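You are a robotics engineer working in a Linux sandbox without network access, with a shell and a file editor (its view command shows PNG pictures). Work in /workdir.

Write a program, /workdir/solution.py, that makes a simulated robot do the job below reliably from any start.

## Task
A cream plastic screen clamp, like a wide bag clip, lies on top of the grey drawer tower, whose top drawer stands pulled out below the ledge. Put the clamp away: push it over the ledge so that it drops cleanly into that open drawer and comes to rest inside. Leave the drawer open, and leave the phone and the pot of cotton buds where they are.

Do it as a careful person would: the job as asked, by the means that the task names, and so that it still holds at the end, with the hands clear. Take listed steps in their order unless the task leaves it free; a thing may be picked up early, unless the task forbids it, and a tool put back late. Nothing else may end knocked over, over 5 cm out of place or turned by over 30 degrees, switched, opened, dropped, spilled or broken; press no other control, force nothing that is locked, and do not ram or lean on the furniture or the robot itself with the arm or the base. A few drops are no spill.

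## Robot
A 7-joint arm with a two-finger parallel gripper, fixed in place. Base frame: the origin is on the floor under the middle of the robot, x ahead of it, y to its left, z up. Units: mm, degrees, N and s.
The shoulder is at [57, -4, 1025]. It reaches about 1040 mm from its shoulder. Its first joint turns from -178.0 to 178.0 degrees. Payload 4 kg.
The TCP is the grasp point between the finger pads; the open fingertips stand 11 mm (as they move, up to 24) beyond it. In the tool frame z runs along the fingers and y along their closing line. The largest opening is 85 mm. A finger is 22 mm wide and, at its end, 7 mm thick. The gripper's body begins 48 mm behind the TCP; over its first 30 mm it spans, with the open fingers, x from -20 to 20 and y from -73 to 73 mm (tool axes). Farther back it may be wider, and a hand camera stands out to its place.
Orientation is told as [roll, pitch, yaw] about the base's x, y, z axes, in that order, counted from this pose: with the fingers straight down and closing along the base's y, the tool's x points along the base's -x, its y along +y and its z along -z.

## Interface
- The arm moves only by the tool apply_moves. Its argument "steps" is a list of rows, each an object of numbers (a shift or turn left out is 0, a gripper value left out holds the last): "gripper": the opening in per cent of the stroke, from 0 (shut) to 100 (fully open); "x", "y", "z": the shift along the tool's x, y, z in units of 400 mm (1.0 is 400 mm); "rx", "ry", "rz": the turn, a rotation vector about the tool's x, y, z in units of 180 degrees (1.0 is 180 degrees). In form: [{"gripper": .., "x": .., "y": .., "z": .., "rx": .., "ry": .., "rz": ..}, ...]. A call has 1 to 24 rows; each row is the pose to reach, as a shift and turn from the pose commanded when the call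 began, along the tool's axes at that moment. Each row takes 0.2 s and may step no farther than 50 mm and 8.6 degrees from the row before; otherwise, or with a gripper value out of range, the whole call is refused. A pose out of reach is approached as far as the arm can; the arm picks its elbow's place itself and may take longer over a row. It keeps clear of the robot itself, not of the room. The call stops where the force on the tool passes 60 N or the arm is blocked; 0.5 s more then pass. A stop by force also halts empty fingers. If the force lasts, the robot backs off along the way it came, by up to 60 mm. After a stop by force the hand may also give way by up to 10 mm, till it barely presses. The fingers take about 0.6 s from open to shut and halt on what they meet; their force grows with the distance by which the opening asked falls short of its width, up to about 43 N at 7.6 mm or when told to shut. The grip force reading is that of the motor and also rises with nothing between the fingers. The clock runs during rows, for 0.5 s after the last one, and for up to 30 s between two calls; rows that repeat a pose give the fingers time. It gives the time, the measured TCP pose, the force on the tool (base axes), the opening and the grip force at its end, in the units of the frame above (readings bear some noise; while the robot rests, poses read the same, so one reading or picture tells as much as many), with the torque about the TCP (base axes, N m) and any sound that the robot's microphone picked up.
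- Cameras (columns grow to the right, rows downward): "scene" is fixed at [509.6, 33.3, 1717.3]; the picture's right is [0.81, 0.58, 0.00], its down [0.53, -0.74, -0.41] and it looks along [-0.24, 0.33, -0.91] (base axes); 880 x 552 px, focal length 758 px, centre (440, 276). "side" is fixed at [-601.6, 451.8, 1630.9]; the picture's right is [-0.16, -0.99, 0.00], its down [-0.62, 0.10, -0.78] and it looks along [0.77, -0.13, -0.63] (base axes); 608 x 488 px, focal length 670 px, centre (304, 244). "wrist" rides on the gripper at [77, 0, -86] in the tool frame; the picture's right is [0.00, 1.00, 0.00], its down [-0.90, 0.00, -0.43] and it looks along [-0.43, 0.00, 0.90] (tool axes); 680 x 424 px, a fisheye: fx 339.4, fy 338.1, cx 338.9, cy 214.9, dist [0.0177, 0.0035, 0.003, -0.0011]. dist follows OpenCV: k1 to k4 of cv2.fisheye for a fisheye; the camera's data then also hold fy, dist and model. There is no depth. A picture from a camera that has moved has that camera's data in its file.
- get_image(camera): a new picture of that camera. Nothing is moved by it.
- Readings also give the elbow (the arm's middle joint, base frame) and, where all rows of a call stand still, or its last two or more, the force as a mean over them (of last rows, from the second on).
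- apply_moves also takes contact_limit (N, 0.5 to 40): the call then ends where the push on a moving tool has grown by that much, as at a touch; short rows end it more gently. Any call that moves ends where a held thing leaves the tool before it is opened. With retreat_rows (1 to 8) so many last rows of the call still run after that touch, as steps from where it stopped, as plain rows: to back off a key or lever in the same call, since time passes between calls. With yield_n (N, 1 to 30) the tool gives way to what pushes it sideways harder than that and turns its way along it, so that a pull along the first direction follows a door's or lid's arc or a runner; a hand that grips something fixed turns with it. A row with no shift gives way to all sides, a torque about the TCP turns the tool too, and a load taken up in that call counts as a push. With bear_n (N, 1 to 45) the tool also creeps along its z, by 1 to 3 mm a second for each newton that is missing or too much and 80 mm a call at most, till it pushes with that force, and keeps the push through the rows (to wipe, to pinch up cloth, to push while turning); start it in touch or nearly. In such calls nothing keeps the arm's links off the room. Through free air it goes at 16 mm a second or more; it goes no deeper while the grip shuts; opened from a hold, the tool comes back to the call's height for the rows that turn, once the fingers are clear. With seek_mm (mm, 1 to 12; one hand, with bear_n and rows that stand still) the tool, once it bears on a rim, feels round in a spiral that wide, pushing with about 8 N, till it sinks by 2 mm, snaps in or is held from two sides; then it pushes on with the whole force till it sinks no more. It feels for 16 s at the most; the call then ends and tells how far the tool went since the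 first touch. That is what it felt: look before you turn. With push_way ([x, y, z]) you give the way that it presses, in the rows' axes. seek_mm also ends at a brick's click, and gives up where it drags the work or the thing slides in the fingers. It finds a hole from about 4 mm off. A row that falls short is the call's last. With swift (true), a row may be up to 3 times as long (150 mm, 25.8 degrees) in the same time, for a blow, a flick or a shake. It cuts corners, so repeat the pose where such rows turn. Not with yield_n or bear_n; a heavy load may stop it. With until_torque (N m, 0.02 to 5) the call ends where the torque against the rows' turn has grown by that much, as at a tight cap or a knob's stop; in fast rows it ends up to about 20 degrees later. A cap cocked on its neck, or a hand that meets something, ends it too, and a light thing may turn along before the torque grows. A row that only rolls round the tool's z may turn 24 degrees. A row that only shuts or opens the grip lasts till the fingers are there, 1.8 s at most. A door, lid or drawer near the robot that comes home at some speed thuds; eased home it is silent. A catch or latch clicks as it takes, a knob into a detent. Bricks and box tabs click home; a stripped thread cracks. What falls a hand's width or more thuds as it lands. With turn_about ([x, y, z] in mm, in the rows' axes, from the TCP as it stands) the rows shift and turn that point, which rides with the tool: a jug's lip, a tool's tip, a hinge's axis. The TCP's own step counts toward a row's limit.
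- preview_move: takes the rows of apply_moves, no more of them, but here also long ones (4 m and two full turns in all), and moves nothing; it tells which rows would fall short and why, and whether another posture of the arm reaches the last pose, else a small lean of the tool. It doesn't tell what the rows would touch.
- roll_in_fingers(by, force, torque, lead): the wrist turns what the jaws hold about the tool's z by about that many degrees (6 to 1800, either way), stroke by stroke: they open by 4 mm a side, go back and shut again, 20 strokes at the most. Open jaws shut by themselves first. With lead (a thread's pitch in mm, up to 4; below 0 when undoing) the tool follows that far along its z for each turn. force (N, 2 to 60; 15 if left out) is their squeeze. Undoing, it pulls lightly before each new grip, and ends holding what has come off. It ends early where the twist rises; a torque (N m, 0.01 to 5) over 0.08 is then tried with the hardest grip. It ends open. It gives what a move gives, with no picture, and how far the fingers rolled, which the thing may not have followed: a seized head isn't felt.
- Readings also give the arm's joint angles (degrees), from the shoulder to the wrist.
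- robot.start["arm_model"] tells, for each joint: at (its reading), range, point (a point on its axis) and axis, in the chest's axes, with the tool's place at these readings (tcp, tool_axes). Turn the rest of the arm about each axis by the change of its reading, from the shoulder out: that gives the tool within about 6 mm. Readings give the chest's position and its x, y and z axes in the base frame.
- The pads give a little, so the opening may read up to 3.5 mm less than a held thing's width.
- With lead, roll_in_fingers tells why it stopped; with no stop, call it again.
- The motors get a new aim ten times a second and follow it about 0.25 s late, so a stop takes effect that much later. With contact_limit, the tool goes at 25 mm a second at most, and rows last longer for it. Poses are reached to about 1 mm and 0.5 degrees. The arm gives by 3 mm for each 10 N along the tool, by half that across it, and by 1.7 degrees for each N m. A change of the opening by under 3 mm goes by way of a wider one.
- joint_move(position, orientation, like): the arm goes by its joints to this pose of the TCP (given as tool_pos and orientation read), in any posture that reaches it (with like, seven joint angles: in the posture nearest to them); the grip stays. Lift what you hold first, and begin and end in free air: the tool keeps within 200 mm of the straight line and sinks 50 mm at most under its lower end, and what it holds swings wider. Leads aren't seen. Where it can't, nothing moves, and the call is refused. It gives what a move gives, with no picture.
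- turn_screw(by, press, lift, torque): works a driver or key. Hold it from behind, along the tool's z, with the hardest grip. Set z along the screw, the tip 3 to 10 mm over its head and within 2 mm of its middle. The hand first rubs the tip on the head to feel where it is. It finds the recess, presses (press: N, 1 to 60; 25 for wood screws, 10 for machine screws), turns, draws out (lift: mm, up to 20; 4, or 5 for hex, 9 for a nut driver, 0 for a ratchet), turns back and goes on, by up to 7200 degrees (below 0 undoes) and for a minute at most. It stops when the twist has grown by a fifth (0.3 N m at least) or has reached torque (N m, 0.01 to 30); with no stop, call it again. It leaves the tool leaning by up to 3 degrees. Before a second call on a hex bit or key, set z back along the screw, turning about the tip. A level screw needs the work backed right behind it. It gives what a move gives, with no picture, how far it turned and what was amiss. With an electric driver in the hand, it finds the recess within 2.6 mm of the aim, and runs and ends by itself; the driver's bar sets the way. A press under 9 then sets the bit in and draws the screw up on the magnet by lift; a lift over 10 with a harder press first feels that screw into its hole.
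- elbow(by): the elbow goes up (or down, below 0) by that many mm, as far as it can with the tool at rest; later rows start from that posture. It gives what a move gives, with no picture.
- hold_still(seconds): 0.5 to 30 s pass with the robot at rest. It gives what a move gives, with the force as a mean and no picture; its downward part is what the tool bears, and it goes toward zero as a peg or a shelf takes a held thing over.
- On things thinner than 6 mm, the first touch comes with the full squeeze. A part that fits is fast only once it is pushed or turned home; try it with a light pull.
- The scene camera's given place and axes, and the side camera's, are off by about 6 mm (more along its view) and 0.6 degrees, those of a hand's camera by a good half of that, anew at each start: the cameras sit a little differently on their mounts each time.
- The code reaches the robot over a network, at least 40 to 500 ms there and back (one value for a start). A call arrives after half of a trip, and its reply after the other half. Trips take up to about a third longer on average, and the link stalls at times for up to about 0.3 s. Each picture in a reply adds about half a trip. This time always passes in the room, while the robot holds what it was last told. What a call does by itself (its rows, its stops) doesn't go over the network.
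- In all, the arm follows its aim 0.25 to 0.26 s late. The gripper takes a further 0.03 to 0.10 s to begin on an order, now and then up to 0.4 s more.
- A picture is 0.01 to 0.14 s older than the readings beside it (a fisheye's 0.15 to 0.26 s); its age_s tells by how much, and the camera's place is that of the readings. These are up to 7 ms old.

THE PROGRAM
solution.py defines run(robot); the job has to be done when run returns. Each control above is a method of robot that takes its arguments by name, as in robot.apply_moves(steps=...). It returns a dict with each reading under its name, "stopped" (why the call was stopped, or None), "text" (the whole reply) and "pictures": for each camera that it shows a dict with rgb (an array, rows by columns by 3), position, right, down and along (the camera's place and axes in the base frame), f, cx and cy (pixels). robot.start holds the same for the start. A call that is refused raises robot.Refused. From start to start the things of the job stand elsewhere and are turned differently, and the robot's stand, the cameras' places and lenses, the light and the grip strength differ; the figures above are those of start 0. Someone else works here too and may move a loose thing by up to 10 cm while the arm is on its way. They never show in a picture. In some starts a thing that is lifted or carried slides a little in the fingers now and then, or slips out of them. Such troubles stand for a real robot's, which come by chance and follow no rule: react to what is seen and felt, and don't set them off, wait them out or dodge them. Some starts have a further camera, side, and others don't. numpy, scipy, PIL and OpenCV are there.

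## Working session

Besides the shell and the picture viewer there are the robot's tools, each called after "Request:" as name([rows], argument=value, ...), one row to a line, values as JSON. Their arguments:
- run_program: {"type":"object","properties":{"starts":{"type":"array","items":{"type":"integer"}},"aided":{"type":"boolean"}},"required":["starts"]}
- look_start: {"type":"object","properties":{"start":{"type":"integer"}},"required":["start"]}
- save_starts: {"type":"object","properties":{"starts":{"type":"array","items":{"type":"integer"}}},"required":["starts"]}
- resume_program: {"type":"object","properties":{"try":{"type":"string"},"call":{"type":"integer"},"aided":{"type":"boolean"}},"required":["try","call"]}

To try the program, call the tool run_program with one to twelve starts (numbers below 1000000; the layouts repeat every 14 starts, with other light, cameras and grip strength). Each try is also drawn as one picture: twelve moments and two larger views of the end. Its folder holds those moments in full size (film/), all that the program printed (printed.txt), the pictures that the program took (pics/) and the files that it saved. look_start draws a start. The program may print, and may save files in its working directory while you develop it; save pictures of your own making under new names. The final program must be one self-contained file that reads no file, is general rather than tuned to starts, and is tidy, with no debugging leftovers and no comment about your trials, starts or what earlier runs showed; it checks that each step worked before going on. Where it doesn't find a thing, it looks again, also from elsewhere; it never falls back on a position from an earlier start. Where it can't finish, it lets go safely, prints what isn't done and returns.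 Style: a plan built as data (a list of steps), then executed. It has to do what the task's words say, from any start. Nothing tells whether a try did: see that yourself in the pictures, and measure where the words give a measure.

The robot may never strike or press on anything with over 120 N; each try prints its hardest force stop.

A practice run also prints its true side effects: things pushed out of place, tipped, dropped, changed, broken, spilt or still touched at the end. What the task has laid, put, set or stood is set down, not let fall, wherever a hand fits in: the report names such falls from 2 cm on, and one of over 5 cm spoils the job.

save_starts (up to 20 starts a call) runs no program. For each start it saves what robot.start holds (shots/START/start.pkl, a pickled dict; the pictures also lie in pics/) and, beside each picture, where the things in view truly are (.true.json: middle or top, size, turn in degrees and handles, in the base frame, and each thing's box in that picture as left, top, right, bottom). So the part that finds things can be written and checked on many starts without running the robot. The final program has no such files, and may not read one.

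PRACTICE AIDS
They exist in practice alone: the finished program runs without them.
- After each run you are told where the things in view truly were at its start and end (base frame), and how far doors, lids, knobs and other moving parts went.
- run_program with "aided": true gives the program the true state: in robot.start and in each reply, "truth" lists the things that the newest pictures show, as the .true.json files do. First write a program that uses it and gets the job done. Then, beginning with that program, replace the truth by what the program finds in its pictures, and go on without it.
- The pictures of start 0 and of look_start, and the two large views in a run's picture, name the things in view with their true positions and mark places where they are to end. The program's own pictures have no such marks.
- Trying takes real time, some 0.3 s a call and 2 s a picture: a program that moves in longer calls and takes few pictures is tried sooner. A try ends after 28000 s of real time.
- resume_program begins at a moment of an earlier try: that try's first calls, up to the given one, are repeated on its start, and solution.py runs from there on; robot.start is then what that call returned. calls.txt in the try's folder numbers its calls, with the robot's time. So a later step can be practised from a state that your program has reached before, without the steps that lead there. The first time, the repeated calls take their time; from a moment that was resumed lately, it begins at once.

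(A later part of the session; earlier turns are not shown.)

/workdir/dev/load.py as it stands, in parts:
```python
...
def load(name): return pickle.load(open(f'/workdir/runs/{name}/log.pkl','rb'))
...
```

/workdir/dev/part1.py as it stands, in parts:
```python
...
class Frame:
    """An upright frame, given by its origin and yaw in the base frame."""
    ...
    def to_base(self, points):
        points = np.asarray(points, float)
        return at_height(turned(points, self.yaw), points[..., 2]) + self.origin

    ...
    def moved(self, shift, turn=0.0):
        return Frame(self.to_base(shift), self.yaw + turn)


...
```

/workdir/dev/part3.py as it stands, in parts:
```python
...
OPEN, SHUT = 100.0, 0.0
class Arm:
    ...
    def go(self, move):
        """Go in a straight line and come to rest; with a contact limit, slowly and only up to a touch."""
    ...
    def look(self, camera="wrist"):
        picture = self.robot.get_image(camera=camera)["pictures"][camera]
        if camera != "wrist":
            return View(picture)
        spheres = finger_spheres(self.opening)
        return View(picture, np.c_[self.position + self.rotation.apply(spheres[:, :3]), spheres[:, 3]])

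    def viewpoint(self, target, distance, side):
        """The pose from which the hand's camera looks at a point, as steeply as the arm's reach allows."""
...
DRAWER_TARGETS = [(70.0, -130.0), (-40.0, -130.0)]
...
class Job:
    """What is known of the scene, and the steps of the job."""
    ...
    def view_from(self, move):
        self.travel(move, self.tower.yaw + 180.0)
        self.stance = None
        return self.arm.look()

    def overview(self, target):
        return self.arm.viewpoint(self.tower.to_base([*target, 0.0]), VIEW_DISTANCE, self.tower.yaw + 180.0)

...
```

View /workdir/runs/018_start516/film.png

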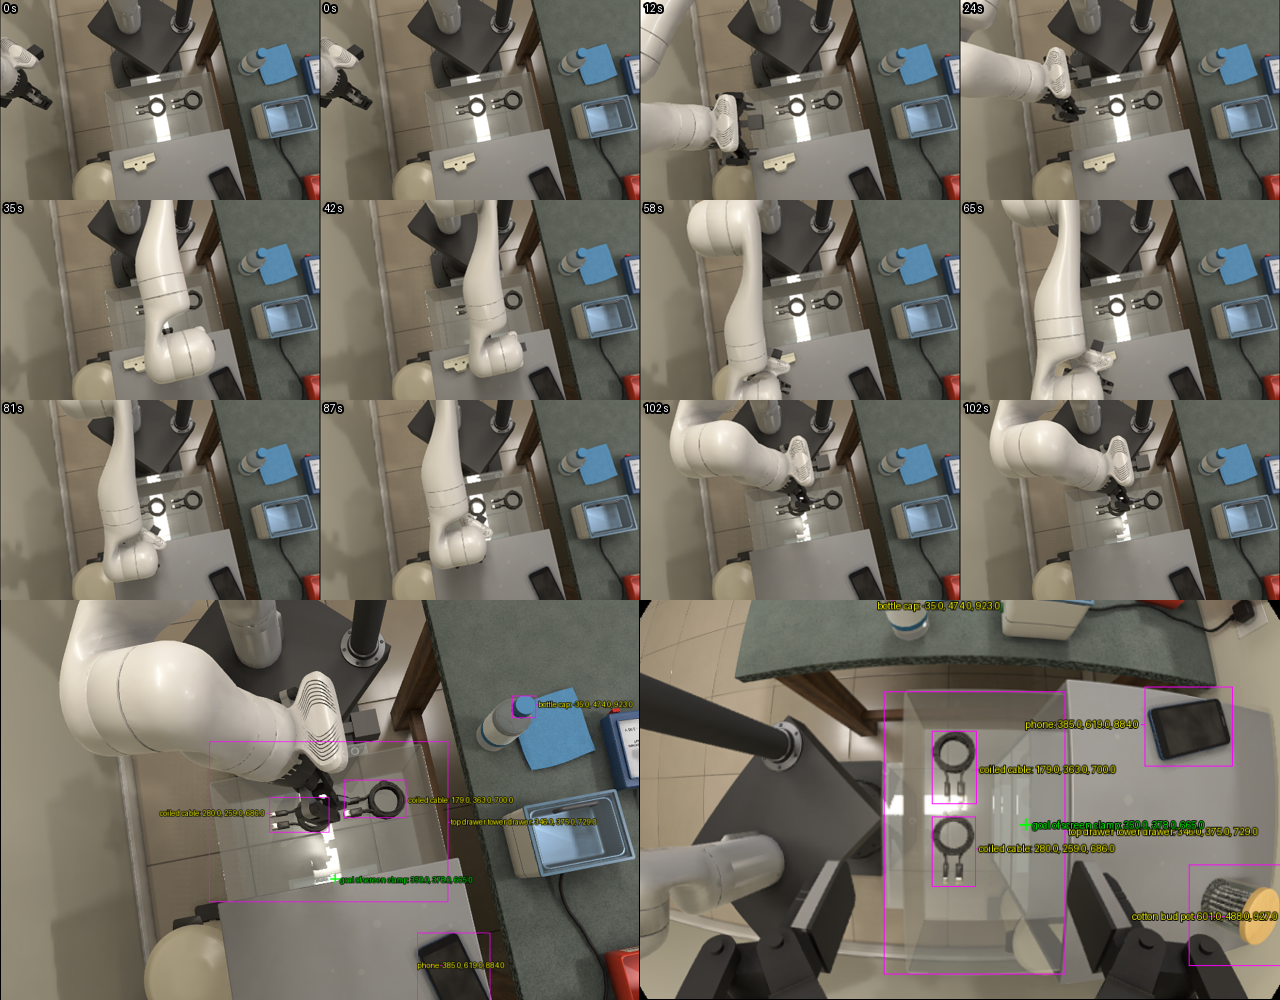

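```bash
cd /workdir; cat dev/part3.py
```

```text
# ---------------------------------------------------------------------------- the arm

POINTING_DOWN = Rotation.from_euler("y", 180.0, degrees=True)
OPEN, SHUT = 100.0, 0.0


class Arm:
    """Moves the hand to poses of the base frame and takes pictures."""

    def __init__(self, robot):
        self.robot, self.thudded = robot, False
        self.note(robot.start)
        self.aim = (self.position, self.rotation)
        camera = robot.start["pictures"]["wrist"]
        self.eye = self.rotation.inv().apply(camera["position"] - self.position)
        self.gaze = self.rotation.inv().apply(camera["along"])
        self.pitch = np.degrees(np.arctan2(-self.gaze[0], self.gaze[2]))

    def note(self, reply):
        self.position = np.array(reply["tool_pos"], float)
        self.rotation = Rotation.from_euler("xyz", reply["orientation"], degrees=True) * POINTING_DOWN
        self.opening, self.stopped = reply["width"], reply["stopped"]
        self.thudded |= "thud" in reply["text"]

    def arrived(self, move):
        """Whether the hand got there; if not, later rows count from where it is."""
        there = (not self.stopped and np.linalg.norm(self.position - move.position) < 6
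                 and (self.rotation.inv() * move.rotation).magnitude() < np.radians(3))
        self.aim = (move.position, move.rotation) if there else (self.position, self.rotation)
        return there

    def swing(self, move):
        """Go by the joints, into a posture with the elbow up and the first joint facing the work."""
        like = [float(bearing(move.position - SHOULDER)), 25.0, 0.0, 65.0, -20.0, 95.0, 95.0]
        orientation = (move.rotation * POINTING_DOWN.inv()).as_euler("xyz", degrees=True)
        try:
            self.robot.joint_move(position=move.position.tolist(), orientation=orientation.tolist(), like=like)
        except self.robot.Refused:
            return False
        self.note(self.robot.hold_still(seconds=0.5))
        return self.arrived(move)

    def go(self, move):
        """Go in a straight line and come to rest; with a contact limit, slowly and only up to a touch."""
        position, rotation = self.aim
        shift = rotation.inv().apply(move.position - (self.position if move.contact else position))
        turn = (rotation.inv() * move.rotation).as_rotvec(degrees=True)
        stride = 4.0 if move.contact else 30.0
        count = int(np.clip(np.ceil(max(np.linalg.norm(shift) / stride, np.linalg.norm(turn) / 6.5)), 1, 22))
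        rows = []
        for share in np.minimum(np.arange(1, count + 3) / count, 1.0):
            row = dict(zip(("x", "y", "z", "rx", "ry", "rz"), (share * np.r_[shift / 400, turn / 180]).tolist()))
            rows.append(row if move.gripper is None else dict(row, gripper=move.gripper))
        limit = {"contact_limit": move.contact} if move.contact else {}
        self.note(self.robot.apply_moves(steps=rows, **limit))
        return self.arrived(move)

    def follow(self, moves):
        return all(self.go(move) for move in moves)

    def look(self, camera="wrist"):
        picture = self.robot.get_image(camera=camera)["pictures"][camera]
        if camera != "wrist":
            return View(picture)
        spheres = finger_spheres(self.opening)
        return View(picture, np.c_[self.position + self.rotation.apply(spheres[:, :3]), spheres[:, 3]])

    def viewpoint(self, target, distance, side):
        """The pose from which the hand's camera looks at a point, as steeply as the arm's reach allows."""
        for lean in np.arange(0.0, 50.0, 3.0):
            rotation = hand_rotation(side, lean, bearing(SHOULDER - target), self.pitch)
            position = target - rotation.apply(distance * self.gaze + self.eye)
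            if in_reach(position, rotation, spare=35.0):
                return Move(position, rotation, OPEN)
        raise Unfinished("the tower is out of the arm's reach")


# ---------------------------------------------------------------------------- the job

FIRST_LOOKS = np.array([[-90.0, 0.0], [10.0, 90.0]])     # from the clamp, outward and to the left
VIEW_DISTANCE = 360.0
DRAWER_TARGETS = [(70.0, -130.0), (-40.0, -130.0)]
TOP_TARGETS = [(0.0, 130.0), (0.0, 40.0), (0.0, 250.0), (90.0, 170.0), (-90.0, 170.0)]
MOST_PUSHES = 60


class Job:
    """What is known of the scene, and the steps of the job."""

    def __init__(self, robot):
        self.robot, self.arm = robot, Arm(robot)
        self.tower = self.clamp = self.pot = self.phone = None
        self.felt_height = 0.0      # of the top by touch, counted from its height in the pictures
        self.stance = None          # while the hand works over the top with its fingers shut
        self.drawer_length, self.drawer_views = None, []

    # Moving about

    def require(self, done, trouble):
        if not done:
            raise Unfinished(f"{trouble} ({self.arm.stopped})" if self.arm.stopped else trouble)

    def over(self, xy, height, stance, contact=None):
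        return Move(tcp_for(self.tower, xy, height + self.felt_height, stance.rotation), stance.rotation, SHUT, contact)

    def finger(self):
        return self.tower.from_base(self.arm.position + [*finger_offset(self.arm.rotation), 0.0])[:2]

    def rise(self):
        """Lift the fingers straight up until they are higher than the pot."""
        if self.stance is not None:
            position, rotation = self.arm.aim
            height = self.over(self.finger(), TRAVEL, self.stance).position[2]
            if position[2] < height - 10:
                for _ in range(3):
                    if self.arm.go(Move(np.r_[position[:2], height], rotation)):
                        break
                    position = position + [*heading(bearing(SHOULDER - position)) * 10, 0]
                self.require(self.arm.position[2] > height - 15, "the hand could not rise from the top")

    def travel(self, move, side):
        """Go to a pose above everything on the top, turning the hand the way that its joints allow."""
        self.rise()
        moves, start_side = [move], self.stance.side if self.stance else self.tower.yaw + 180.0
        if abs(side - start_side) > 110:
            middle = self.tower.to_base([0.0, 60.0, TRAVEL + FINGER_REACH + 5])
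            moves.insert(0, Move(middle, hand_rotation((side + start_side) / 2)))
        self.require(self.arm.follow(moves) or self.arm.go(move), "the hand did not get to its place above the tower")

    def hover(self, xy, stance):
        self.travel(self.over(xy, TRAVEL, stance), stance.side)
        self.stance = stance

    def view_from(self, move):
        self.travel(move, self.tower.yaw + 180.0)
        self.stance = None
        return self.arm.look()

    def overview(self, target):
        return self.arm.viewpoint(self.tower.to_base([*target, 0.0]), VIEW_DISTANCE, self.tower.yaw + 180.0)

    # Keeping track of the things

    def shows(self, view, pose, faces, z):
        """Whether a thing at that pose would be in plain view."""
        points = np.vstack([placed(face, pose) for face in faces]) * [0.9, 0.9, 1] + [*0.1 * pose[:2], z]
        return view.sample(self.tower.to_base(points[None]))[2].mean() > 0.8

    def updated(self, known, fit, view, faces, z):
        """A thing's pose after a look: as seen, unknown if its place is empty, and else as before."""
        if fit.contrast > CLEAR_CONTRAST and fit.seen > (0.5 if known is None else 0.75):
            return fit.pose
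        if known is None or np.linalg.norm(fit.pose[:2] - known[:2]) < 25 or not self.shows(view, known, faces, z):
            return known
        return None

    def observe(self, view):
        """Update the things from a view; true if the clamp, the pot and the phone are all known."""
        if self.tower.from_base(view.eye)[2] > POT_HEIGHT + 80:
            self.pot = self.updated(self.pot, find_pot(view, self.tower), view, LID_FACES, POT_HEIGHT)
        self.phone = self.updated(self.phone, find_phone(view, self.tower, self.pot), view, PHONE_FACES, PHONE_HEIGHT)
        fit = find_clamp(view, self.tower, self.pot, self.phone)
        overhangs = fit.pose[1] < 45
        if fit.contrast > CLEAR_CONTRAST + 0.5 * ramp(0.4 - fit.seen) and fit.seen > (0.22 if overhangs else 0.45):
            self.clamp = fit.pose
        elif self.clamp is not None and self.shows(view, self.clamp, CLAMP_FACES, 0.0):
            self.clamp = None
        return self.all_known()

    def observe_anew(self, views):
        self.clamp = self.pot = self.phone = None
        for view in views:
            self.observe(view)

    def things_known(self):
        return sum(pose is not None for pose in (self.clamp, self.pot, self.phone))

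    def all_known(self):
        return self.things_known() == 3

    def places(self):
        return np.array([self.clamp[:2], self.pot[:2], self.phone[:2]])

    def survey(self):
        """Look over the top from one place after another, until all is found or the clamp was heard to fall."""
        for target in TOP_TARGETS:
            if self.observe(self.view_from(self.overview(target))) or (self.clamp is None and self.arm.thudded):
                return

    def ensure_known(self):
        if not self.all_known():
            self.survey()
        self.require(self.all_known(), "the clamp, the phone and the pot were not all found on the top")

    # The steps

    def clamp_sightings(self):
        """Places at which the clamp seems to be, the clearest first, and then those seen from further lookouts."""
        for lookout in (None, 45.0, 25.0, 5.0, 65.0):
            if lookout is not None:
                side, eye = lookout + 90.0, SHOULDER + [*heading(lookout) * 330.0, 150.0]
                if not self.arm.swing(Move(eye, hand_rotation(side, 20.0, lookout + 180.0, self.arm.pitch))):
                    continue
            sightings = [spot_clamp(self.arm.look(camera)) for camera in self.robot.start["pictures"]]
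            for contrast, place in sorted(sightings, key=lambda sighting: -sighting[0]):
                if contrast > CLEAR_CONTRAST:
                    yield place

    def find_tower(self):
        """Look at the clamp's place from two sides, fit the tower's top to both views, and see what lies on it."""
        for place in self.clamp_sightings():
            outward = bearing(place - SHOULDER)
            first, second = (self.arm.viewpoint(place + [*offset, 0.0], VIEW_DISTANCE + 30, outward + 90.0)
                             for offset in turned(FIRST_LOOKS, outward))
            if not self.arm.swing(first):
                continue
            views = [self.arm.look()]
            self.arm.go(second)
            views.append(self.arm.look())
            self.tower, contrast = refine_top(views, search_top(views, place))
            self.observe_anew(views)
            if contrast > TOP_CONTRAST and self.things_known() >= 2:
                return
        raise Unfinished("the tower with the clamp on it was not found")

    def find_drawer(self):
        for target in DRAWER_TARGETS:
            move = self.overview(target)
            self.drawer_views.append((move, self.view_from(move)))
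        views = [view for _, view in self.drawer_views] + [self.view_from(self.overview(TOP_TARGETS[0]))]
        self.tower, contrast = refine_top(views, self.tower)
        self.require(contrast > TOP_CONTRAST, "the edges of the tower's top were not seen clearly")
        contrast, self.drawer_length = drawer_fit(views, self.tower)
        self.require(contrast > 0.15 and self.drawer_length > 110, "no open drawer was seen under the ledge")
        self.observe_anew(views)
        self.ensure_known()

    def is_empty(self, spot, stance):
        """Look down from over a place of the top; true if nothing lies near it."""
        self.hover(spot, stance)
        if not self.observe(self.arm.look()):
            self.ensure_known()
            return False
        planner = Planner(self.tower, self.pot, self.phone)
        return (np.linalg.norm(spot - self.clamp[:2]) > 75 and planner.room(spot) > 25
                and planner.clearance(stance.rotation, spot, spot, True) > 10)

    def feel_top(self):
        """Touch the top lightly at an empty place, to learn its exact height."""
        for _ in range(6):
            spot, stance = Planner(self.tower, self.pot, self.phone).free_spot(self.clamp)
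            if self.is_empty(spot, stance):
                self.arm.follow([self.over(spot, ABOVE_CLAMP, stance), self.over(spot, -25.0, stance, contact=3.0)])
                height = self.tower.from_base(self.arm.position)[2] - fingertip_drop(self.arm.rotation)
                if self.arm.stopped and abs(height) < 22 and self.is_empty(spot, stance):
                    self.felt_height = height
                    return
        raise Unfinished("the top was not felt where it was seen")

    def come_down(self, push):
        """Lower the fingers behind the clamp, looking on the way; false if things have moved or are met."""
        before = self.places()
        self.hover(push.start, push.stance)
        for height, contact in ((ABOVE_CLAMP, None), (SKIM, 4.0)):
            if not self.observe(self.arm.look()) or np.abs(self.places() - before).max() > 12:
                return False
            if clamp_distance(self.clamp, push.start) < FINGER_RADIUS + APPROACH_GAP / 2:
                return False
            if not self.arm.go(self.over(push.start, height, push.stance, contact)):
                self.observe(self.arm.look())
                return False
        return self.observe(self.arm.look())

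    def stroke(self, push):
        """Push slowly, true if the fingers stay down; after the last stroke they ease up, so that the clamp can tip."""
        done = self.arm.go(self.over(push.start + push.length * push.way, SKIM, push.stance, contact=6.0))
        self.clamp = None
        if push.last:
            onward = self.finger() + FOLLOW_THROUGH * push.way
            self.arm.go(self.over(onward, CLAMP_HEIGHT - 6, push.stance, contact=6.0))
        elif not self.arm.thudded:
            self.observe(self.arm.look())
        return done and not push.last

    def push_clamp(self):
        """Push in short strokes, looking after each one, until the clamp has left the top."""
        down = False
        for _ in range(MOST_PUSHES):
            if not self.all_known():
                down = False
                self.survey()
                if self.clamp is None:
                    return
                self.ensure_known()
            self.arm.thudded = False
            planner = Planner(self.tower, self.pot, self.phone)
            push = planner.next_push(self.clamp, self.finger() if down else None, self.stance)
            self.require(push, "there is no way to push the clamp on without touching the phone or the pot")
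            down = self.come_down(push) if push.fresh else self.stroke(push)
        raise Unfinished("the clamp did not reach the ledge")

    def check_drawer(self):
        """Compare the drawer with the earlier views of it; if the clamp does not show, look once more."""
        for _ in range(2):
            place = find_fallen([(before, self.view_from(move)) for move, before in self.drawer_views], self.tower)
            if place is not None:
                x, y, z = place
                inside = abs(x) < DRAWER_HALF_WIDTH and y > -self.drawer_length and 0.5 < -z / DRAWER_DEPTH < 1.7
                if inside:
                    return
        raise Unfinished("the clamp has left the top, but was not seen inside the drawer")

    def withdraw(self):
        """Leave the hand open and well above the tower."""
        if self.stance is not None:
            self.view_from(self.overview(DRAWER_TARGETS[-1]))


def run(robot):
    job = Job(robot)
    plan = [("find the tower", job.find_tower),
            ("find the open drawer and the things on the top", job.find_drawer),
            ("feel the height of the top", job.feel_top),
            ("push the clamp over the ledge", job.push_clamp),
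            ("check that the clamp lies in the drawer", job.check_drawer)]
    for index, (_, step) in enumerate(plan):
        try:
            step()
        except (Unfinished, robot.Refused) as trouble:
            print(f"Stopped: {trouble}. Not done: " + "; ".join(name for name, _ in plan[index:]) + ".")
            break
    else:
        print("The clamp lies in the open drawer.")
    try:
        job.withdraw()
    except (Unfinished, robot.Refused) as trouble:
        print(f"The hand could not withdraw: {trouble}.")
```

```bash
cd /workdir; python3 -c "
from PIL import Image
import glob
fs=sorted(glob.glob('runs/018_start516/pics/*_wrist.png'))[-9:]
print(fs)
W,H=680,424
im=Image.new('RGB',(W*3,H*3))
for i,f in enumerate(fs):
    im.paste(Image.open(f).convert('RGB'),((i%3)*W,(i//3)*H))
im.save('/tmp/m516.png')
"; ls runs/018_start516/film; cat dev/part1.py | sed -n '/def newcomer/,$p'
```

```text
['runs/018_start516/pics/043_wrist.png', 'runs/018_start516/pics/046_wrist.png', 'runs/018_start516/pics/048_wrist.png', 'runs/018_start516/pics/051_wrist.png', 'runs/018_start516/pics/057_wrist.png', 'runs/018_start516/pics/060_wrist.png', 'runs/018_start516/pics/062_wrist.png', 'runs/018_start516/pics/064_wrist.png', 'runs/018_start516/pics/067_wrist.png']
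00_0s.png
01_0s.png
02_12s.png
03_24s.png
04_35s.png
05_42s.png
06_58s.png
07_65s.png
08_81s.png
09_87s.png
10_102s.png
11_102s.png
def newcomer(earlier, later, tower):
    """The middle of the largest patch that has changed under the ledge, seen at the depth of a drawer's floor."""
    before, after = (Sheet(view, tower, np.array([0.0, -40.0]), 230.0, 2.0, -DRAWER_DEPTH) for view in (earlier, later))
    top = at_height(CORNERS * (TOP_SIDE / 2 + 4) + TOP_MIDDLE, DRAWER_DEPTH)
    free = before.free & after.free & (after.draw([after.shadow(top)]) == 0)
    was_black, is_black = (ndimage.binary_dilation(sheet.bright < np.median(sheet.bright[free]) - 0.6, iterations=2)
                           for sheet in (before, after))
    free &= ~is_black

    def change(old, new):
        difference = new - np.where(was_black, np.median(old[free]), old)
        return cv2.GaussianBlur((difference - np.median(difference[free])) * free, (0, 0), 3.0)

    brighter, yellower = change(before.bright, after.bright), change(before.yellow, after.yellow)
    strength = np.hypot(brighter / 0.15, ramp(yellower) / 0.04)
    labels, _ = ndimage.label(ndimage.binary_opening(strength > 1.0, iterations=2))
    weights = np.bincount(labels.ravel(), ((labels > 0) * ramp(yellower / 0.04 + brighter / 0.3)).ravel())
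    patch = labels == weights.argmax()
    if weights.argmax() == 0 or patch.sum() * after.step ** 2 < 600:
        return None
    return np.r_[after.xy[patch].mean(0), -DRAWER_DEPTH]


def find_fallen(pairs, tower):
    """Where the lines of sight to a newcomer under the ledge meet, from two pairs of earlier and later views."""
    spots = [newcomer(earlier, later, tower) for earlier, later in pairs]
    if any(spot is None for spot in spots):
        return None
    eyes = np.array([tower.from_base(later.eye) for _, later in pairs])
    rays = spots - eyes
    lengths = np.linalg.lstsq(rays.T * [1, -1], eyes[1] - eyes[0], rcond=None)[0]
    first, second = eyes + rays * lengths[:, None]
    return (first + second) / 2 if np.linalg.norm(first - second) < 30 else None
```

View /tmp/m516.png

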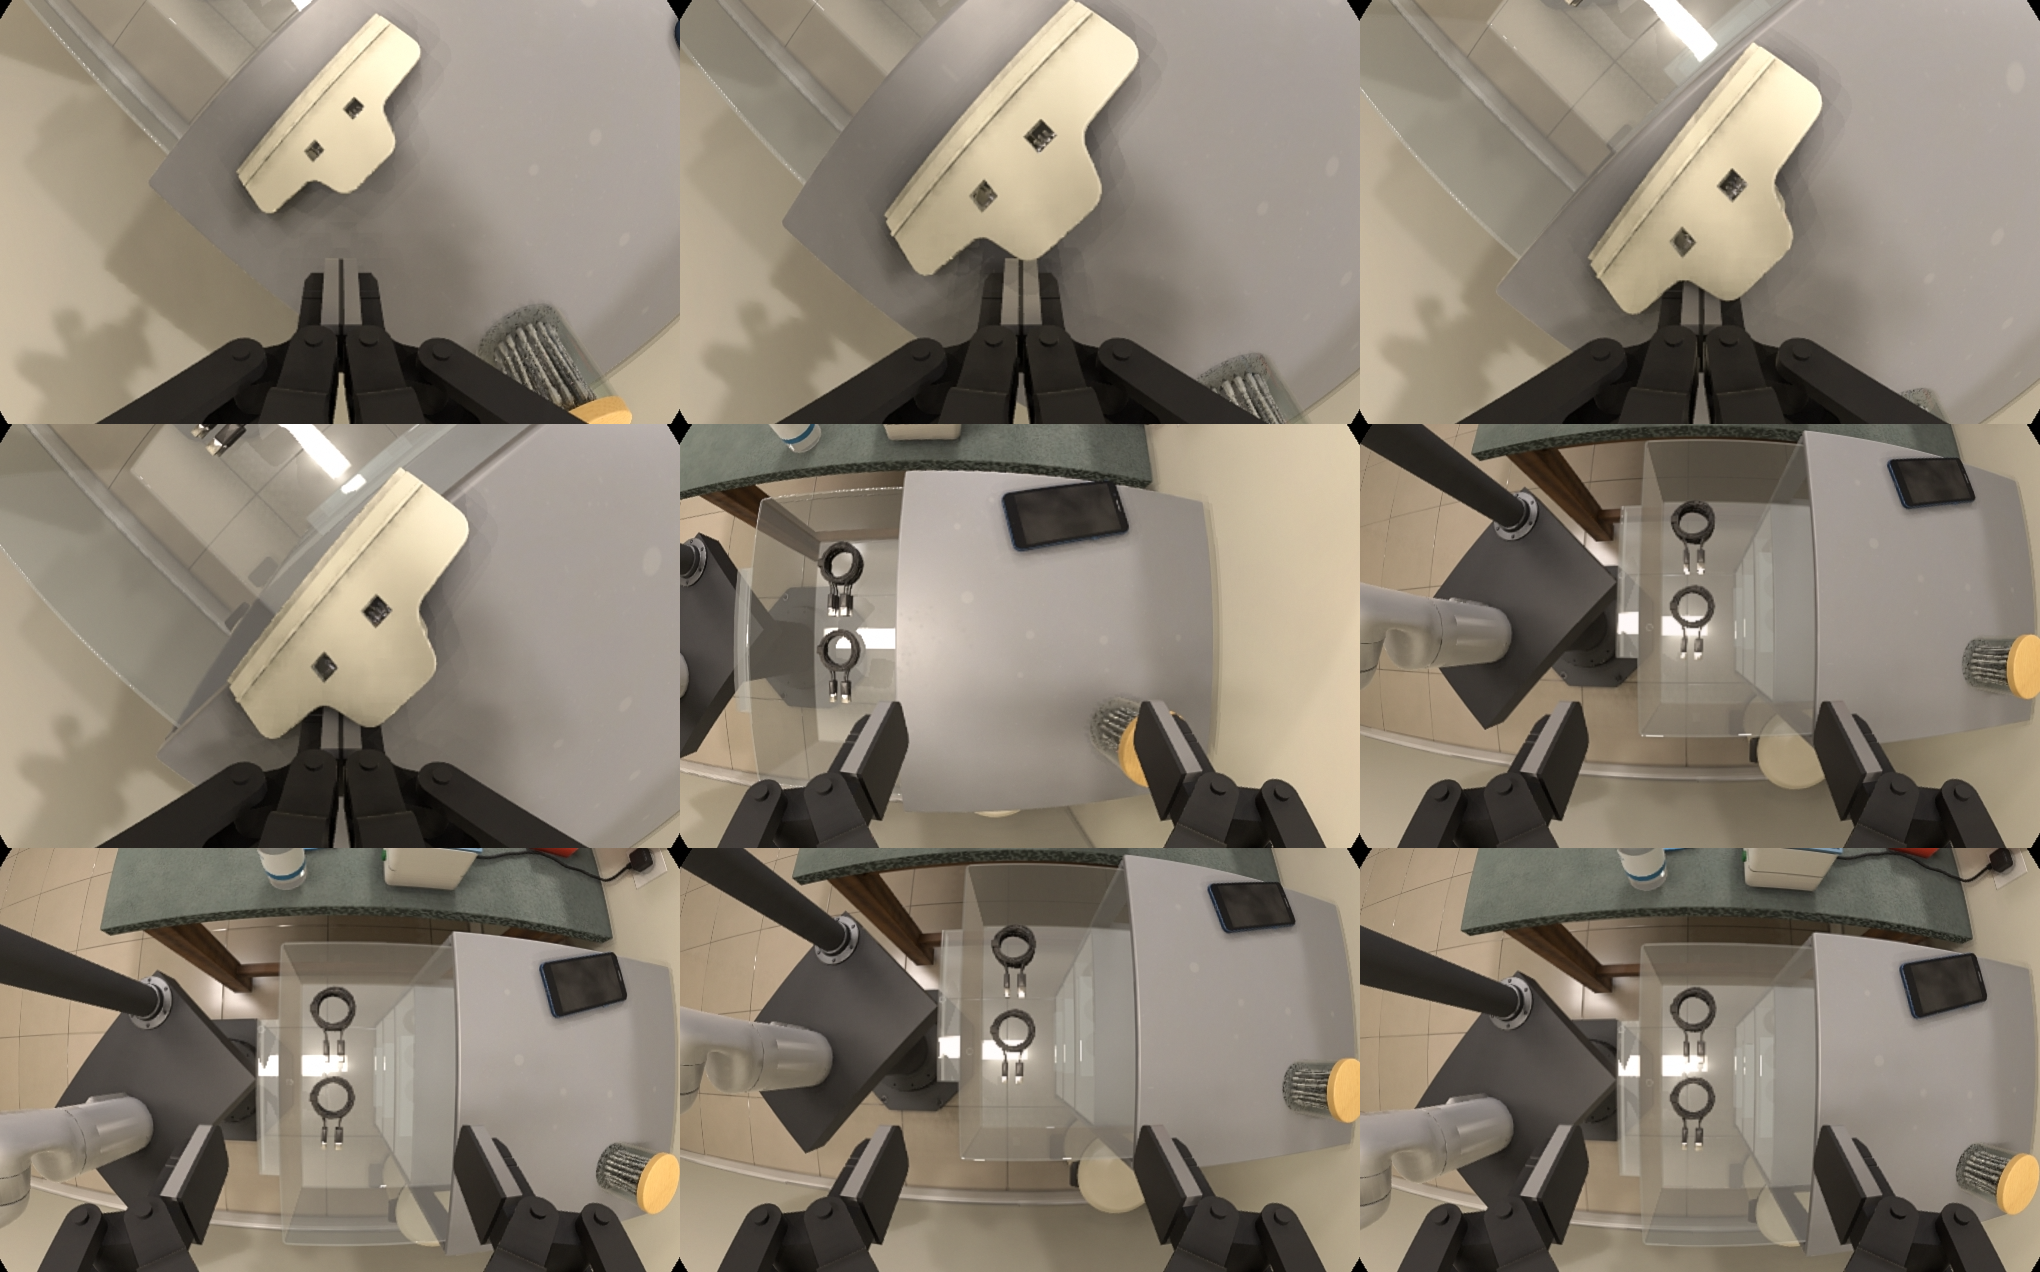

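```bash
cd /workdir; sed -n 1,175p dev/part1.py
```

```text
"""Push the screen clamp over the tower's ledge into the open top drawer.

Lengths are in mm and angles in degrees unless noted.  The tower frame has its origin in the
middle of the ledge, x along the ledge, y from the ledge to the back of the top, and z up.
"""
from collections import namedtuple

import cv2
import numpy as np
from scipy import ndimage, optimize, sparse
from scipy.sparse.csgraph import dijkstra
from scipy.spatial.transform import Rotation

# Sizes of the things.
TOP_SIDE = 390.0
DRAWER_HALF_WIDTH = 180.0
DRAWER_RIM_DEPTH, DRAWER_DEPTH = 10.0, 210.0     # under the top
POT_RADIUS, POT_HEIGHT, LID_THICKNESS = 37.0, 95.0, 12.0
PHONE_HALF, PHONE_HEIGHT = np.array([35.0, 71.0]), 8.0
CLAMP_HEIGHT = 34.0


class Unfinished(Exception):
    """A step cannot be completed."""


# ---------------------------------------------------------------------------- geometry

def heading(angle):
    """Unit vectors in the plane for the given angles."""
    return np.stack([np.cos(np.radians(angle)), np.sin(np.radians(angle))], -1)


def bearing(vector):
    return np.degrees(np.arctan2(vector[..., 1], vector[..., 0]))


def wrapped(angle):
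    return (angle + 180.0) % 360.0 - 180.0


def turned(xy, angle):
    c, s = np.cos(np.radians(angle)), np.sin(np.radians(angle))
    return np.stack([c * xy[..., 0] - s * xy[..., 1], s * xy[..., 0] + c * xy[..., 1]], -1)


def at_height(xy, z):
    xy = np.asarray(xy, float)
    return np.concatenate([xy, np.broadcast_to(z, xy.shape[:-1])[..., None]], -1)


def placed(points, pose):
    """Points of a thing that lies at the pose (x, y, angle)."""
    return at_height(turned(points, pose[2]) + pose[:2], points[..., 2])


def ramp(value):
    return np.maximum(value, 0.0)


class Frame:
    """An upright frame, given by its origin and yaw in the base frame."""

    def __init__(self, origin, yaw):
        self.origin, self.yaw = np.array(origin, float), float(yaw)

    def to_base(self, points):
        points = np.asarray(points, float)
        return at_height(turned(points, self.yaw), points[..., 2]) + self.origin

    def from_base(self, points):
        offset = np.asarray(points, float) - self.origin
        return at_height(turned(offset, -self.yaw), offset[..., 2])

    def moved(self, shift, turn=0.0):
        return Frame(self.to_base(shift), self.yaw + turn)


def clamp_plates():
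    """The clamp's two T-shaped plates, about its centre of mass, with the handle along +y."""
    half = np.array([[49, -18], [49, 6], [45, 10], [20, 12.5], [17.5, 15], [15, 25], [11, 29]])
    outline = np.vstack([half, half[::-1] * [-1, 1]])
    from_mouth = outline[:, 1] + 18
    upper = np.c_[outline[:, 0], 0.85 * from_mouth - 17, 0.55 * from_mouth + 8]
    return at_height(outline, 1.5), upper


CORNERS = np.array([[1.0, -1.0], [1.0, 1.0], [-1.0, 1.0], [-1.0, -1.0]])
CIRCLE = heading(np.arange(0, 360, 10))
CLAMP_LOWER, CLAMP_UPPER = clamp_plates()
CLAMP_MOUTH = np.vstack([CLAMP_LOWER[[0, -1]], CLAMP_UPPER[[-1, 0]]])
CLAMP_HINGE = np.vstack([CLAMP_LOWER[[3, -4]], CLAMP_UPPER[[-4, 3]]])
CLAMP_FACES = [CLAMP_LOWER, CLAMP_UPPER, CLAMP_MOUTH, CLAMP_HINGE]
PHONE_FACES = [at_height(CORNERS * PHONE_HALF, z) for z in (-PHONE_HEIGHT, 0.0)]
LID_FACES = [at_height(CIRCLE * POT_RADIUS, z) for z in np.linspace(-LID_THICKNESS, 0.0, 3)]
TOP_FACES = [at_height(CORNERS * TOP_SIDE / 2, 0.0)]
TOP_MIDDLE = np.array([0.0, TOP_SIDE / 2])


def inside_top(xy):
    """How far points of the tower frame lie inside the top's edges."""
    return TOP_SIDE / 2 - np.abs(xy[..., :2] - TOP_MIDDLE).max(-1)


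def finger_spheres(opening):
    """Spheres (x, y, z, radius) in the tool frame that cover both fingers."""
    half, back = opening / 2, 13.0 * opening / 85.0
    links = [((0, half + 4, 14 - back, 13), (0, half + 4, -14 - back, 13)),
             ((0, half + 20, -30 - back, 15), (0, 52 + 0.2 * half, -68, 15)),
             ((0, half + 6, -32 - back, 19), (0, 14, -68, 21))]
    finger = np.vstack([np.linspace(a, b, 6) for a, b in links])
    return np.vstack([finger, finger * [1, -1, 1, 1]])


BODY_SPHERES = np.array([[0, 0, -110, 48], [0, 0, -150, 48], [0, 0, -200, 50], [0, 0, -260, 50],
                         [80, 0, -98, 34], [-55, 0, -100, 34],
                         [70, 25, -170, 34], [70, -25, -170, 34]], float)


# ---------------------------------------------------------------------------- seeing

class View:
    """A picture as log brightness, log yellowness and a mask of what the hand leaves free."""

    def __init__(self, picture, hand_spheres=()):
        self.camera = picture
        self.eye = np.asarray(picture["position"], float)
        rgb = cv2.GaussianBlur(np.asarray(picture["rgb"], np.float32), (0, 0), 0.7)
        red, green, blue = np.moveaxis(np.log(rgb + 5.0), -1, 0)
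        free = cv2.erode((rgb.max(-1) > 3).astype(np.uint8), np.ones((3, 3), np.uint8))
        for *centre, radius in hand_spheres:
            size = picture["f"] * np.arcsin(min(1.0, (radius + 2) / np.linalg.norm(centre - self.eye)))
            cv2.circle(free, tuple(int(v) for v in self.project(centre)), int(size), 0, -1)
        self.layers = np.dstack([(red + green + blue) / 3, (red + green) / 2 - blue, free])

    def project(self, points):
        """Columns and rows at which points of the base frame appear."""
        camera, offset = self.camera, np.asarray(points, float) - self.eye
        x, y, z = (offset @ np.asarray(camera[axis], float) for axis in ("right", "down", "along"))
        if camera.get("model") == "fisheye":
            radius = np.hypot(x, y) + 1e-9
            angle = np.minimum(np.arctan2(radius, z), 1.5)
            scale = angle * np.polyval([*camera["dist"][::-1], 1.0], angle ** 2) / radius
        else:
            scale = 1.0 / np.maximum(z, 1.0)
        return (camera["f"] * x * scale + camera["cx"] - 0.5,
                camera.get("fy", camera["f"]) * y * scale + camera["cy"] - 0.5)

    def sample(self, points):
        """Brightness, yellowness and visibility at a two-dimensional array of points."""
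        columns, rows = (np.float32(v) for v in self.project(points))
        values = cv2.remap(self.layers, columns, rows, cv2.INTER_LINEAR)
        return values[..., 0], values[..., 1], values[..., 2] > 0.99


Fit = namedtuple("Fit", "pose contrast seen")     # shares of the outline that follow an edge, and that are in view
CLEAR_CONTRAST, TOP_CONTRAST = 0.66, 0.28


class Sheet:
    """A view redrawn from above on a level plane of a frame."""

    def __init__(self, view, frame, centre, half, step, z=0.0):
        ticks = np.arange(-half, half + step / 2, step)
        self.step = step
        self.xy = np.stack(np.meshgrid(ticks, ticks), -1) + centre
        self.eye = frame.from_base(view.eye) - [0, 0, z]
        self.bright, self.yellow, self.free = view.sample(frame.to_base(at_height(self.xy, z)))

    def shadow(self, points):
        """Where the camera sees points above the plane."""
        scale = self.eye[2] / np.maximum(self.eye[2] - points[:, 2:], 1.0)
        return self.eye[:2] + (points[:, :2] - self.eye[:2]) * scale

    def draw(self, polygons, corner=None, size=None):
```

```bash
cd /workdir; sed -n 1,130p dev/part2.py; cat dev/build.sh; cat dev/debug.py; cat dev/t_fall.py
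```

```text
# ---------------------------------------------------------------------------- poses of the hand

FINGER_REACH = 24.0     # the shut fingertips stand this far beyond the TCP
FINGER_RADIUS = 13.0    # the shut fingers as a round pusher
PUSH_LEVEL = 15.0       # height above the top at which the finger's place is told
SKIM, ABOVE_CLAMP, TRAVEL = 2.5, CLAMP_HEIGHT + 14.0, POT_HEIGHT + 25.0     # fingertip heights
SHOULDER, WRIST_LENGTH, ARM_LENGTH = np.array([57.0, 0.0, 1025.0]), 310.0, 708.0
FINGERTIP = at_height(CORNERS * [11.0, 7.5], FINGER_REACH)
HAND_SPHERES = np.vstack([finger_spheres(0.0), BODY_SPHERES])

Move = namedtuple("Move", "position rotation gripper contact", defaults=(None, None))
Stance = namedtuple("Stance", "side lean rotation")     # side: the bearing of the camera from the fingers


def hand_rotation(side, lean=0.0, lean_to=0.0, pitch=0.0):
    """Fingers down, the camera on the given side, the wrist leaning toward the bearing lean_to."""
    upright = Rotation.from_euler("XZY", [180.0, -side, pitch], degrees=True)
    return Rotation.from_rotvec([*heading(lean_to + 90.0) * lean, 0.0], degrees=True) * upright


def in_reach(position, rotation, spare=0.0):
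    return np.linalg.norm(position - rotation.apply([0, 0, WRIST_LENGTH]) - SHOULDER) <= ARM_LENGTH - spare


def fingertip_drop(rotation):
    """How far the lowest corner of the shut fingers lies under the TCP."""
    return -rotation.apply(FINGERTIP)[:, 2].min()


def finger_offset(rotation):
    """The finger's place in the plane, counted from the TCP."""
    return rotation.apply([0.0, 0.0, FINGER_REACH + SKIM - PUSH_LEVEL])[:2]


def tcp_for(tower, xy, height, rotation):
    """The TCP that puts the finger over a place of the tower frame, its tip at that height."""
    return tower.to_base([*xy, height]) + [*-finger_offset(rotation), fingertip_drop(rotation)]


# ---------------------------------------------------------------------------- planning the pushes

GYRATION = 29.0         # how strongly the friction under the clamp resists turning
DROP_LINE, DROP_ZONE = -10.0, 105.0     # where the clamp has surely fallen, and how far off-centre it may
STRIDE, LAST_STRIDE, FOLLOW_THROUGH = 25.0, 50.0, 12.0
TICK, HORIZON = 2.5, 90.0
APPROACH_GAP = 12.0
FRESH_START_COST = 22.0                 # costs are counted in mm of the clamp's way
EFFORT, CORNER_COST = 0.25, 0.6         # for each mm of a stroke, and more if it meets a sharp corner
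TURN_COST, ASKEW_COST, TWIST_COST, LEAN_COST = 1.5, 0.08, 0.03, 0.04
MODELS = np.array([[0.3, -2.5], [0.3, 2.5], [0.9, -2.5], [0.9, 2.5]])       # finger friction, aiming error

Push = namedtuple("Push", "start way length stance fresh last")


def nearest_on(outline, points):
    """The nearest point of a closed outline for each of the points."""
    first = outline[:, :2]
    edge = np.roll(first, -1, 0) - first
    offset = points[..., None, :] - first
    gaps = offset - np.clip((offset * edge).sum(-1) / (edge * edge).sum(-1), 0, 1)[..., None] * edge
    index = (gaps * gaps).sum(-1).argmin(-1)
    return points - np.take_along_axis(gaps, index[..., None, None], -2)[..., 0, :]


def clamp_distance(pose, points, outline=CLAMP_LOWER):
    """Distance from a clamp's outline to points outside it."""
    local = turned(points - pose[..., :2], -pose[..., 2])
    return np.linalg.norm(local - nearest_on(outline, local), axis=-1)


def nudged(pose, finger, motion, radius, friction):
    """Poses of the clamp after a small motion of the finger, by quasi-static pushing."""
    local = turned(finger - pose[..., :2], -pose[..., 2])
    contact = nearest_on(CLAMP_UPPER, local)
    distance = np.linalg.norm(contact - local, axis=-1) + 1e-9
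    normal = (contact - local) / distance[..., None]
    tangent, lever = turned(normal, 90), turned(contact, 90) / GYRATION

    def dot(a, b):
        return (a * b).sum(-1)

    motion = turned(motion, -pose[..., 2])
    sticking = motion - lever * (dot(lever, motion) / (1 + dot(lever, lever)))[..., None]
    slant = np.clip(dot(sticking, tangent) / np.maximum(dot(sticking, normal), 1e-6), -friction, friction)
    force = normal + slant[..., None] * tangent
    force *= (ramp(radius - distance) / np.maximum(1 + dot(lever, force) * dot(lever, normal), 0.3))[..., None]
    return pose + at_height(turned(force, pose[..., 2]), np.degrees(dot(lever, force) / GYRATION))


class Planner:
    """Chooses pushes that take the clamp to the middle of the ledge, clear of phone, pot and side edges."""

    CELL = 5.0

    def __init__(self, tower, pot, phone):
        self.tower, self.pot, self.phone = tower, pot, phone
        self.cells = np.stack(np.meshgrid(np.arange(-220, 221, self.CELL), np.arange(-40, 421, self.CELL),
                                          indexing="ij"), -1)
        self.cost_to_go = self.spread_costs()

    def room(self, xy):
        """Distance from points to the phone or the pot."""
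        beyond = np.abs(turned(xy - self.phone[:2], -self.phone[2])) - PHONE_HALF
        to_phone = np.linalg.norm(ramp(beyond), axis=-1) - ramp(-beyond.max(-1))
        return np.minimum(to_phone, np.linalg.norm(xy - self.pot[:2], axis=-1) - POT_RADIUS)

    @staticmethod
    def brink(xy):
        """Distance from points to any edge over which the clamp would miss the drawer."""
        x, y = np.abs(xy[..., 0]), xy[..., 1]
        return np.minimum.reduce([TOP_SIDE / 2 - x, TOP_SIDE - y, np.hypot(ramp(DROP_ZONE + 15 - x), ramp(y))])

    def spread_costs(self):
        """The cost of the cheapest way from each cell over the ledge."""
        cost = (1 + (ramp(68 - self.room(self.cells)) / 18) ** 2 + (ramp(50 - self.brink(self.cells)) / 20) ** 2
                + 2 * ramp(24 - self.room(self.cells)) + 2 * ramp(12 - self.brink(self.cells))).ravel()
        index = np.arange(cost.size).reshape(self.cells.shape[:2])
        padded = np.pad(index, 2, constant_values=-1)
        links = []
        for dx, dy in ((1, 0), (0, 1), (1, 1), (1, -1), (2, 1), (2, -1), (1, 2), (1, -2)):
            other = np.roll(padded, (-dx, -dy), (0, 1))[2:-2, 2:-2]
            a, b = index[other >= 0], other[other >= 0]
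            links.append((a, b, (cost[a] + cost[b]) / 2 * self.CELL * np.hypot(dx, dy)))
        fallen = self.cells[..., 1] <= DROP_LINE
        off_centre = 1 + (ramp(np.abs(self.cells[fallen][:, 0]) - 45) / 6) ** 2
        links.append((np.full(fallen.sum(), cost.size), index[fallen], off_centre))
        a, b, weight = (np.concatenate(column) for column in zip(*links))
        graph = sparse.csr_matrix((weight, (a, b)), shape=(cost.size + 1,) * 2)
#!/bin/bash
cd /workdir; cat dev/part1.py dev/part2.py dev/part3.py > solution.py
[ "$1" = debug ] && cat dev/debug.py >> solution.py
python3 -m py_compile solution.py; rm -rf __pycache__


# ======== development wrapper
import pickle, traceback
_run=run; _L=[]; _S={}; _out=open('dbg.txt','w')
def _p(*a): print(*a,file=_out,flush=True)
def _f(v): return None if v is None else np.round(v,1).tolist()
def _wrap(obj,name,after):
    f=getattr(obj,name) if obj else globals()[name]
    def g(*a,**k):
        r=f(*a,**k); after(r,*a,**k); return r
    if obj: setattr(obj,name,g)
    else: globals()[name]=g
class _R:
    def __init__(s,r): s.r=r; s.start=r.start; s.Refused=r.Refused
    def __getattr__(s,n):
        def g(**k):
            r=getattr(s.r,n)(**k)
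            if n=='get_image':
                _S['truth']=r.get('truth'); _L.append(dict(cam=k['camera'],pic=r['pictures'][k['camera']],truth=r.get('truth'),r=_S.get('r',s.start),step=_S.get('step'),tower=(lambda t:t and (t.origin,t.yaw))(_S['job'].tower)))
            else:
                _S['r']={a:b for a,b in r.items() if a not in('pictures','truth')}
                ex=[l for l in r['text'].split('\n') if not l.startswith(('t:','tool_pos','orient','contact_f','ft_','width','grasp_','joint','elbow','chest'))]
                _p('   ',n,r['t'],r['tool_pos'],'h%.1f'%(r['tool_pos'][2]-880-fingertip_drop(Rotation.from_euler('xyz',r['orientation'],degrees=True)*POINTING_DOWN)),'F',r['contact_force'],'J',np.int32(r['joint angles']).tolist(),[e[:110] for e in ex] or '')
            return r
        return g
def _obs(r,job,view):
    t=[t for t in _S.get('truth') or [] if t['name']=='screen clamp']; e=None
    if t and job.clamp is not None:
        c=t[0]; p=np.array(c['centre'],float); p[:2]+=turned(np.array([0,-5.5]),c['yaw'])
        e=job.clamp-np.r_[job.tower.from_base(p)[:2],c['yaw']-job.tower.yaw]; e[2]=wrapped(e[2])
    _p('obs',len(_L)-1,'clamp',_f(job.clamp),'err',_f(e),'tilt',t and t[0]['tilt'],'pot',_f(job.pot),'phone',_f(job.phone),_S.pop('fits',''))
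def _fit(r,*a,**k): _S['fits']=_S.get('fits','')+' %.2f/%.2f'%r[1:]
_wrap(Job,'observe',_obs); _wrap(None,'find_thing',_fit)
_wrap(Job,'__init__',lambda r,j,rb:_S.update(job=j))
_wrap(None,'spot_clamp',lambda r,v:_p('spot',r))
_wrap(None,'refine_top',lambda r,v,t:_p('top',_f(t.origin),_f(r[0].origin),_f(r[0].yaw),round(r[1],2)))
_wrap(None,'find_fallen',lambda r,*a:_p('check',_f(r)))
_wrap(None,'drawer_fit',lambda r,v,t:_p('drawer',r))
_wrap(Job,'feel_top',lambda r,j:_p('felt',_f(j.felt_height),_f(j.felt_height+j.tower.origin[2])))
_wrap(Planner,'next_push',lambda r,*a:_p('push',r and (_f(r.start),_f(r.start+r.length*r.way),'LAST'*int(r.last),'side',_f(r.stance.side),'lean',_f(np.degrees(np.arccos(min(1,-r.stance.rotation.apply([0,0,1])[2])))),'fresh'*int(r.fresh))))
for _n in ('find_tower','find_drawer','feel_top','push_clamp','check_drawer'):
    def _mk(f,n):
        def g(j): _S['step']=n; _p('==',n); return f(j)
        return g
    setattr(Job,_n,_mk(getattr(Job,_n),_n))
def run(robot):
    try: _run(_R(robot))
    finally: pickle.dump(_L,open('log.pkl','wb'))
exec(open('/workdir/dev/load.py').read())
import time,os
ims=[]
for n in sys.argv[1:]:
  for d in sorted(glob.glob(f'/workdir/runs/{n}*')):
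    L=load(os.path.basename(d)); b=[l for l in L if l['step']=='find_drawer'][:2]; a=[l for l in L if l['step']=='check_drawer'][:2]
    if len(a)<2: continue
    T=Frame(*a[0]['tower']); t0=time.time()
    if n.startswith('007'): a=a[::-1]
    pairs=[(mkview(x),mkview(y)) for x,y in zip(b,a)]
    r=find_fallen(pairs,T); rr=find_fallen([p[::-1] for p in pairs],T)
    c=[t for l in a for t in (l['truth'] or []) if t['name']=='screen clamp']
    print(os.path.basename(d),None if r is None else np.round(r),'true',c and (T.from_base(c[0]['centre']).round(),c[0]['tilt']),'reverse',rr,'%.1fs'%(time.time()-t0))
    row=[]
    for p in pairs:
        B,A=(Sheet(v,T,np.array([0,-50.]),260,2.,-205) for v in p)
        row+=[np.dstack([np.uint8(np.clip(np.exp(A.bright)*1.3,0,255))]*3)[::-1],np.uint8(np.clip(np.dstack([(A.bright-B.bright)*400+128,(A.bright-B.bright)*400+128,(A.yellow-B.yellow)*800+128]),0,255))[::-1]]
    ims.append(np.hstack(row))
ims=ims[:8]
if len(ims)>4: ims+=[ims[0]*0]*(8-len(ims)); cv2.imwrite('/tmp/a.png',np.hstack([np.vstack(ims[:4]),np.vstack(ims[4:])]))
else: cv2.imwrite('/tmp/a.png',np.vstack(ims))
```

```bash
cd /workdir; cat dev/load.py; ls shots | head -3; ls shots | wc -l; python3 - <<'E'
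exec(open('/workdir/dev/load.py').read())
import json,glob
seen={}
for d in sorted(glob.glob('/workdir/shots/*')):
    s=int(d.split('/')[-1])
    for f in glob.glob(d+'/pics/*.true.json'):
        j=json.load(open(f))
        th=j if isinstance(j,list) else j.get('things',j)
        for t in th:
            if 'inside' in t['name']:
                seen.setdefault(s%14,[]).append((s,t))
for k in sorted(seen):
    s,t=seen[k][0]
    print(k,s,{a:b for a,b in t.items() if a!='box'})
E
```

```text
import sys,pickle,glob
exec(''.join(open(f'/workdir/dev/part{i}.py').read() for i in (1,2,3)))
def mkview(l):
    r=l['r']
    if l['cam']!='wrist': return View(l['pic'])
    R=Rotation.from_euler('xyz',r['orientation'],degrees=True)*POINTING_DOWN; sp=finger_spheres(r['width'])
    return View(l['pic'],np.c_[np.array(r['tool_pos'])+R.apply(sp[:,:3]),sp[:,3]])
def load(name): return pickle.load(open(f'/workdir/runs/{name}/log.pkl','rb'))
import json
def fileview(path,width=85.):
    c=json.load(open(path+'.json')); c['rgb']=cv2.imread(path+'.png')[...,::-1].copy()
    if c.get('model')!='fisheye': return View(c)
    al,dn,rt=(np.array(c[k]) for k in ('along','down','right'))
    z=.9024*al-.4309*dn; x=-.4309*al-.9024*dn; R=np.c_[x,rt,z]; tcp=np.array(c['position'])-R@[77,0,-86]; sp=finger_spheres(width)
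    return View(c,np.c_[tcp+sp[:,:3]@R.T,sp[:,3]])
0
1
10
80
0 0 {'name': 'top drawer tower drawer inside', 'top': [314.0, 343.0, 665.0], 'size': [356.0, 375.0], 'yaw': -45.0}
1 1 {'name': 'top drawer tower drawer inside', 'top': [350.0, 307.0, 665.0], 'size': [356.0, 375.0], 'yaw': -45.0}
2 16 {'name': 'top drawer tower drawer inside', 'top': [385.0, 343.0, 665.0], 'size': [356.0, 375.0], 'yaw': -45.0}
3 17 {'name': 'top drawer tower drawer inside', 'top': [350.0, 378.0, 665.0], 'size': [356.0, 375.0], 'yaw': -45.0}
4 18 {'name': 'top drawer tower drawer inside', 'top': [420.0, 378.0, 665.0], 'size': [356.0, 375.0], 'yaw': -45.0}
5 103 {'name': 'top drawer tower drawer inside', 'top': [420.0, 378.0, 665.0], 'size': [356.0, 375.0], 'yaw': -45.0}
6 202 {'name': 'top drawer tower drawer inside', 'top': [350.0, 378.0, 665.0], 'size': [356.0, 375.0], 'yaw': -45.0}
7 203 {'name': 'top drawer tower drawer inside', 'top': [314.0, 343.0, 665.0], 'size': [356.0, 375.0], 'yaw': -45.0}
8 204 {'name': 'top drawer tower drawer inside', 'top': [385.0, 343.0, 665.0], 'size': [356.0, 375.0], 'yaw': -45.0}
9 205 {'name': 'top drawer tower drawer inside', 'top': [385.0, 343.0, 665.0], 'size': [356.0, 375.0], 'yaw': -45.0}
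10 10 {'name': 'top drawer tower drawer inside', 'top': [385.0, 343.0, 665.0], 'size': [356.0, 375.0], 'yaw': -45.0}
11 11 {'name': 'top drawer tower drawer inside', 'top': [420.0, 378.0, 665.0], 'size': [356.0, 375.0], 'yaw': -45.0}
12 12 {'name': 'top drawer tower drawer inside', 'top': [350.0, 378.0, 665.0], 'size': [356.0, 375.0], 'yaw': -45.0}
13 13 {'name': 'top drawer tower drawer inside', 'top': [350.0, 307.0, 665.0], 'size': [356.0, 375.0], 'yaw': -45.0}
```

```bash
cd /workdir; cp dev/part3.py dev/part3_017.py; cat > solution.py <<'E'
exec(''.join(open(f'/workdir/dev/part{i}.py').read() for i in (1,2,3)))
E
cat dev/part1.py dev/part2.py dev/part3.py > solution.py; cat >> solution.py <<'E'

import pickle
def run(robot):
    st=dict(robot.start)
    st['pictures']=dict(st.get('pictures') or {}); st['pictures']['wrist']=robot.get_image(camera='wrist')['pictures']['wrist']
    class R:
        start=st; Refused=robot.Refused
        def __getattr__(s,n):
            def g(**k):
                r=getattr(robot,n)(**k)
                if n!='get_image': print(n,r['tool_pos'],r['stopped'],r['joint angles'],r['elbow'])
                return r
            return g
    job=Job(R()); job.tower=Frame([350,378,880],-45).moved([0,8,0]); out=[]
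    job.view_from(job.overview(DRAWER_TARGETS[-1]))
    for t in [(-40.,-170.),(70.,-170.)]:
        m=job.arm.viewpoint(job.tower.to_base([*t,0.]),180.,job.tower.yaw+180)._replace(gripper=SHUT)
        print(job.arm.go(m)); out.append(job.arm.look())
    pickle.dump([(v.camera,v.eye,v.layers) for v in out],open('low.pkl','wb'))
E
head -16 runs/018_start516/calls.txt
```

```text
1 0.1 s get_image
2 2.9 s get_image
3 5.7 s get_image
4 12.4 s joint_move
5 13.6 s hold_still
6 13.7 s get_image
7 15.9 s apply_moves
8 16.0 s get_image
9 24.4 s apply_moves
10 24.5 s get_image
11 26.5 s apply_moves
12 26.6 s get_image
13 29.4 s apply_moves
14 29.5 s get_image
15 35.2 s apply_moves
16 35.4 s get_image
```

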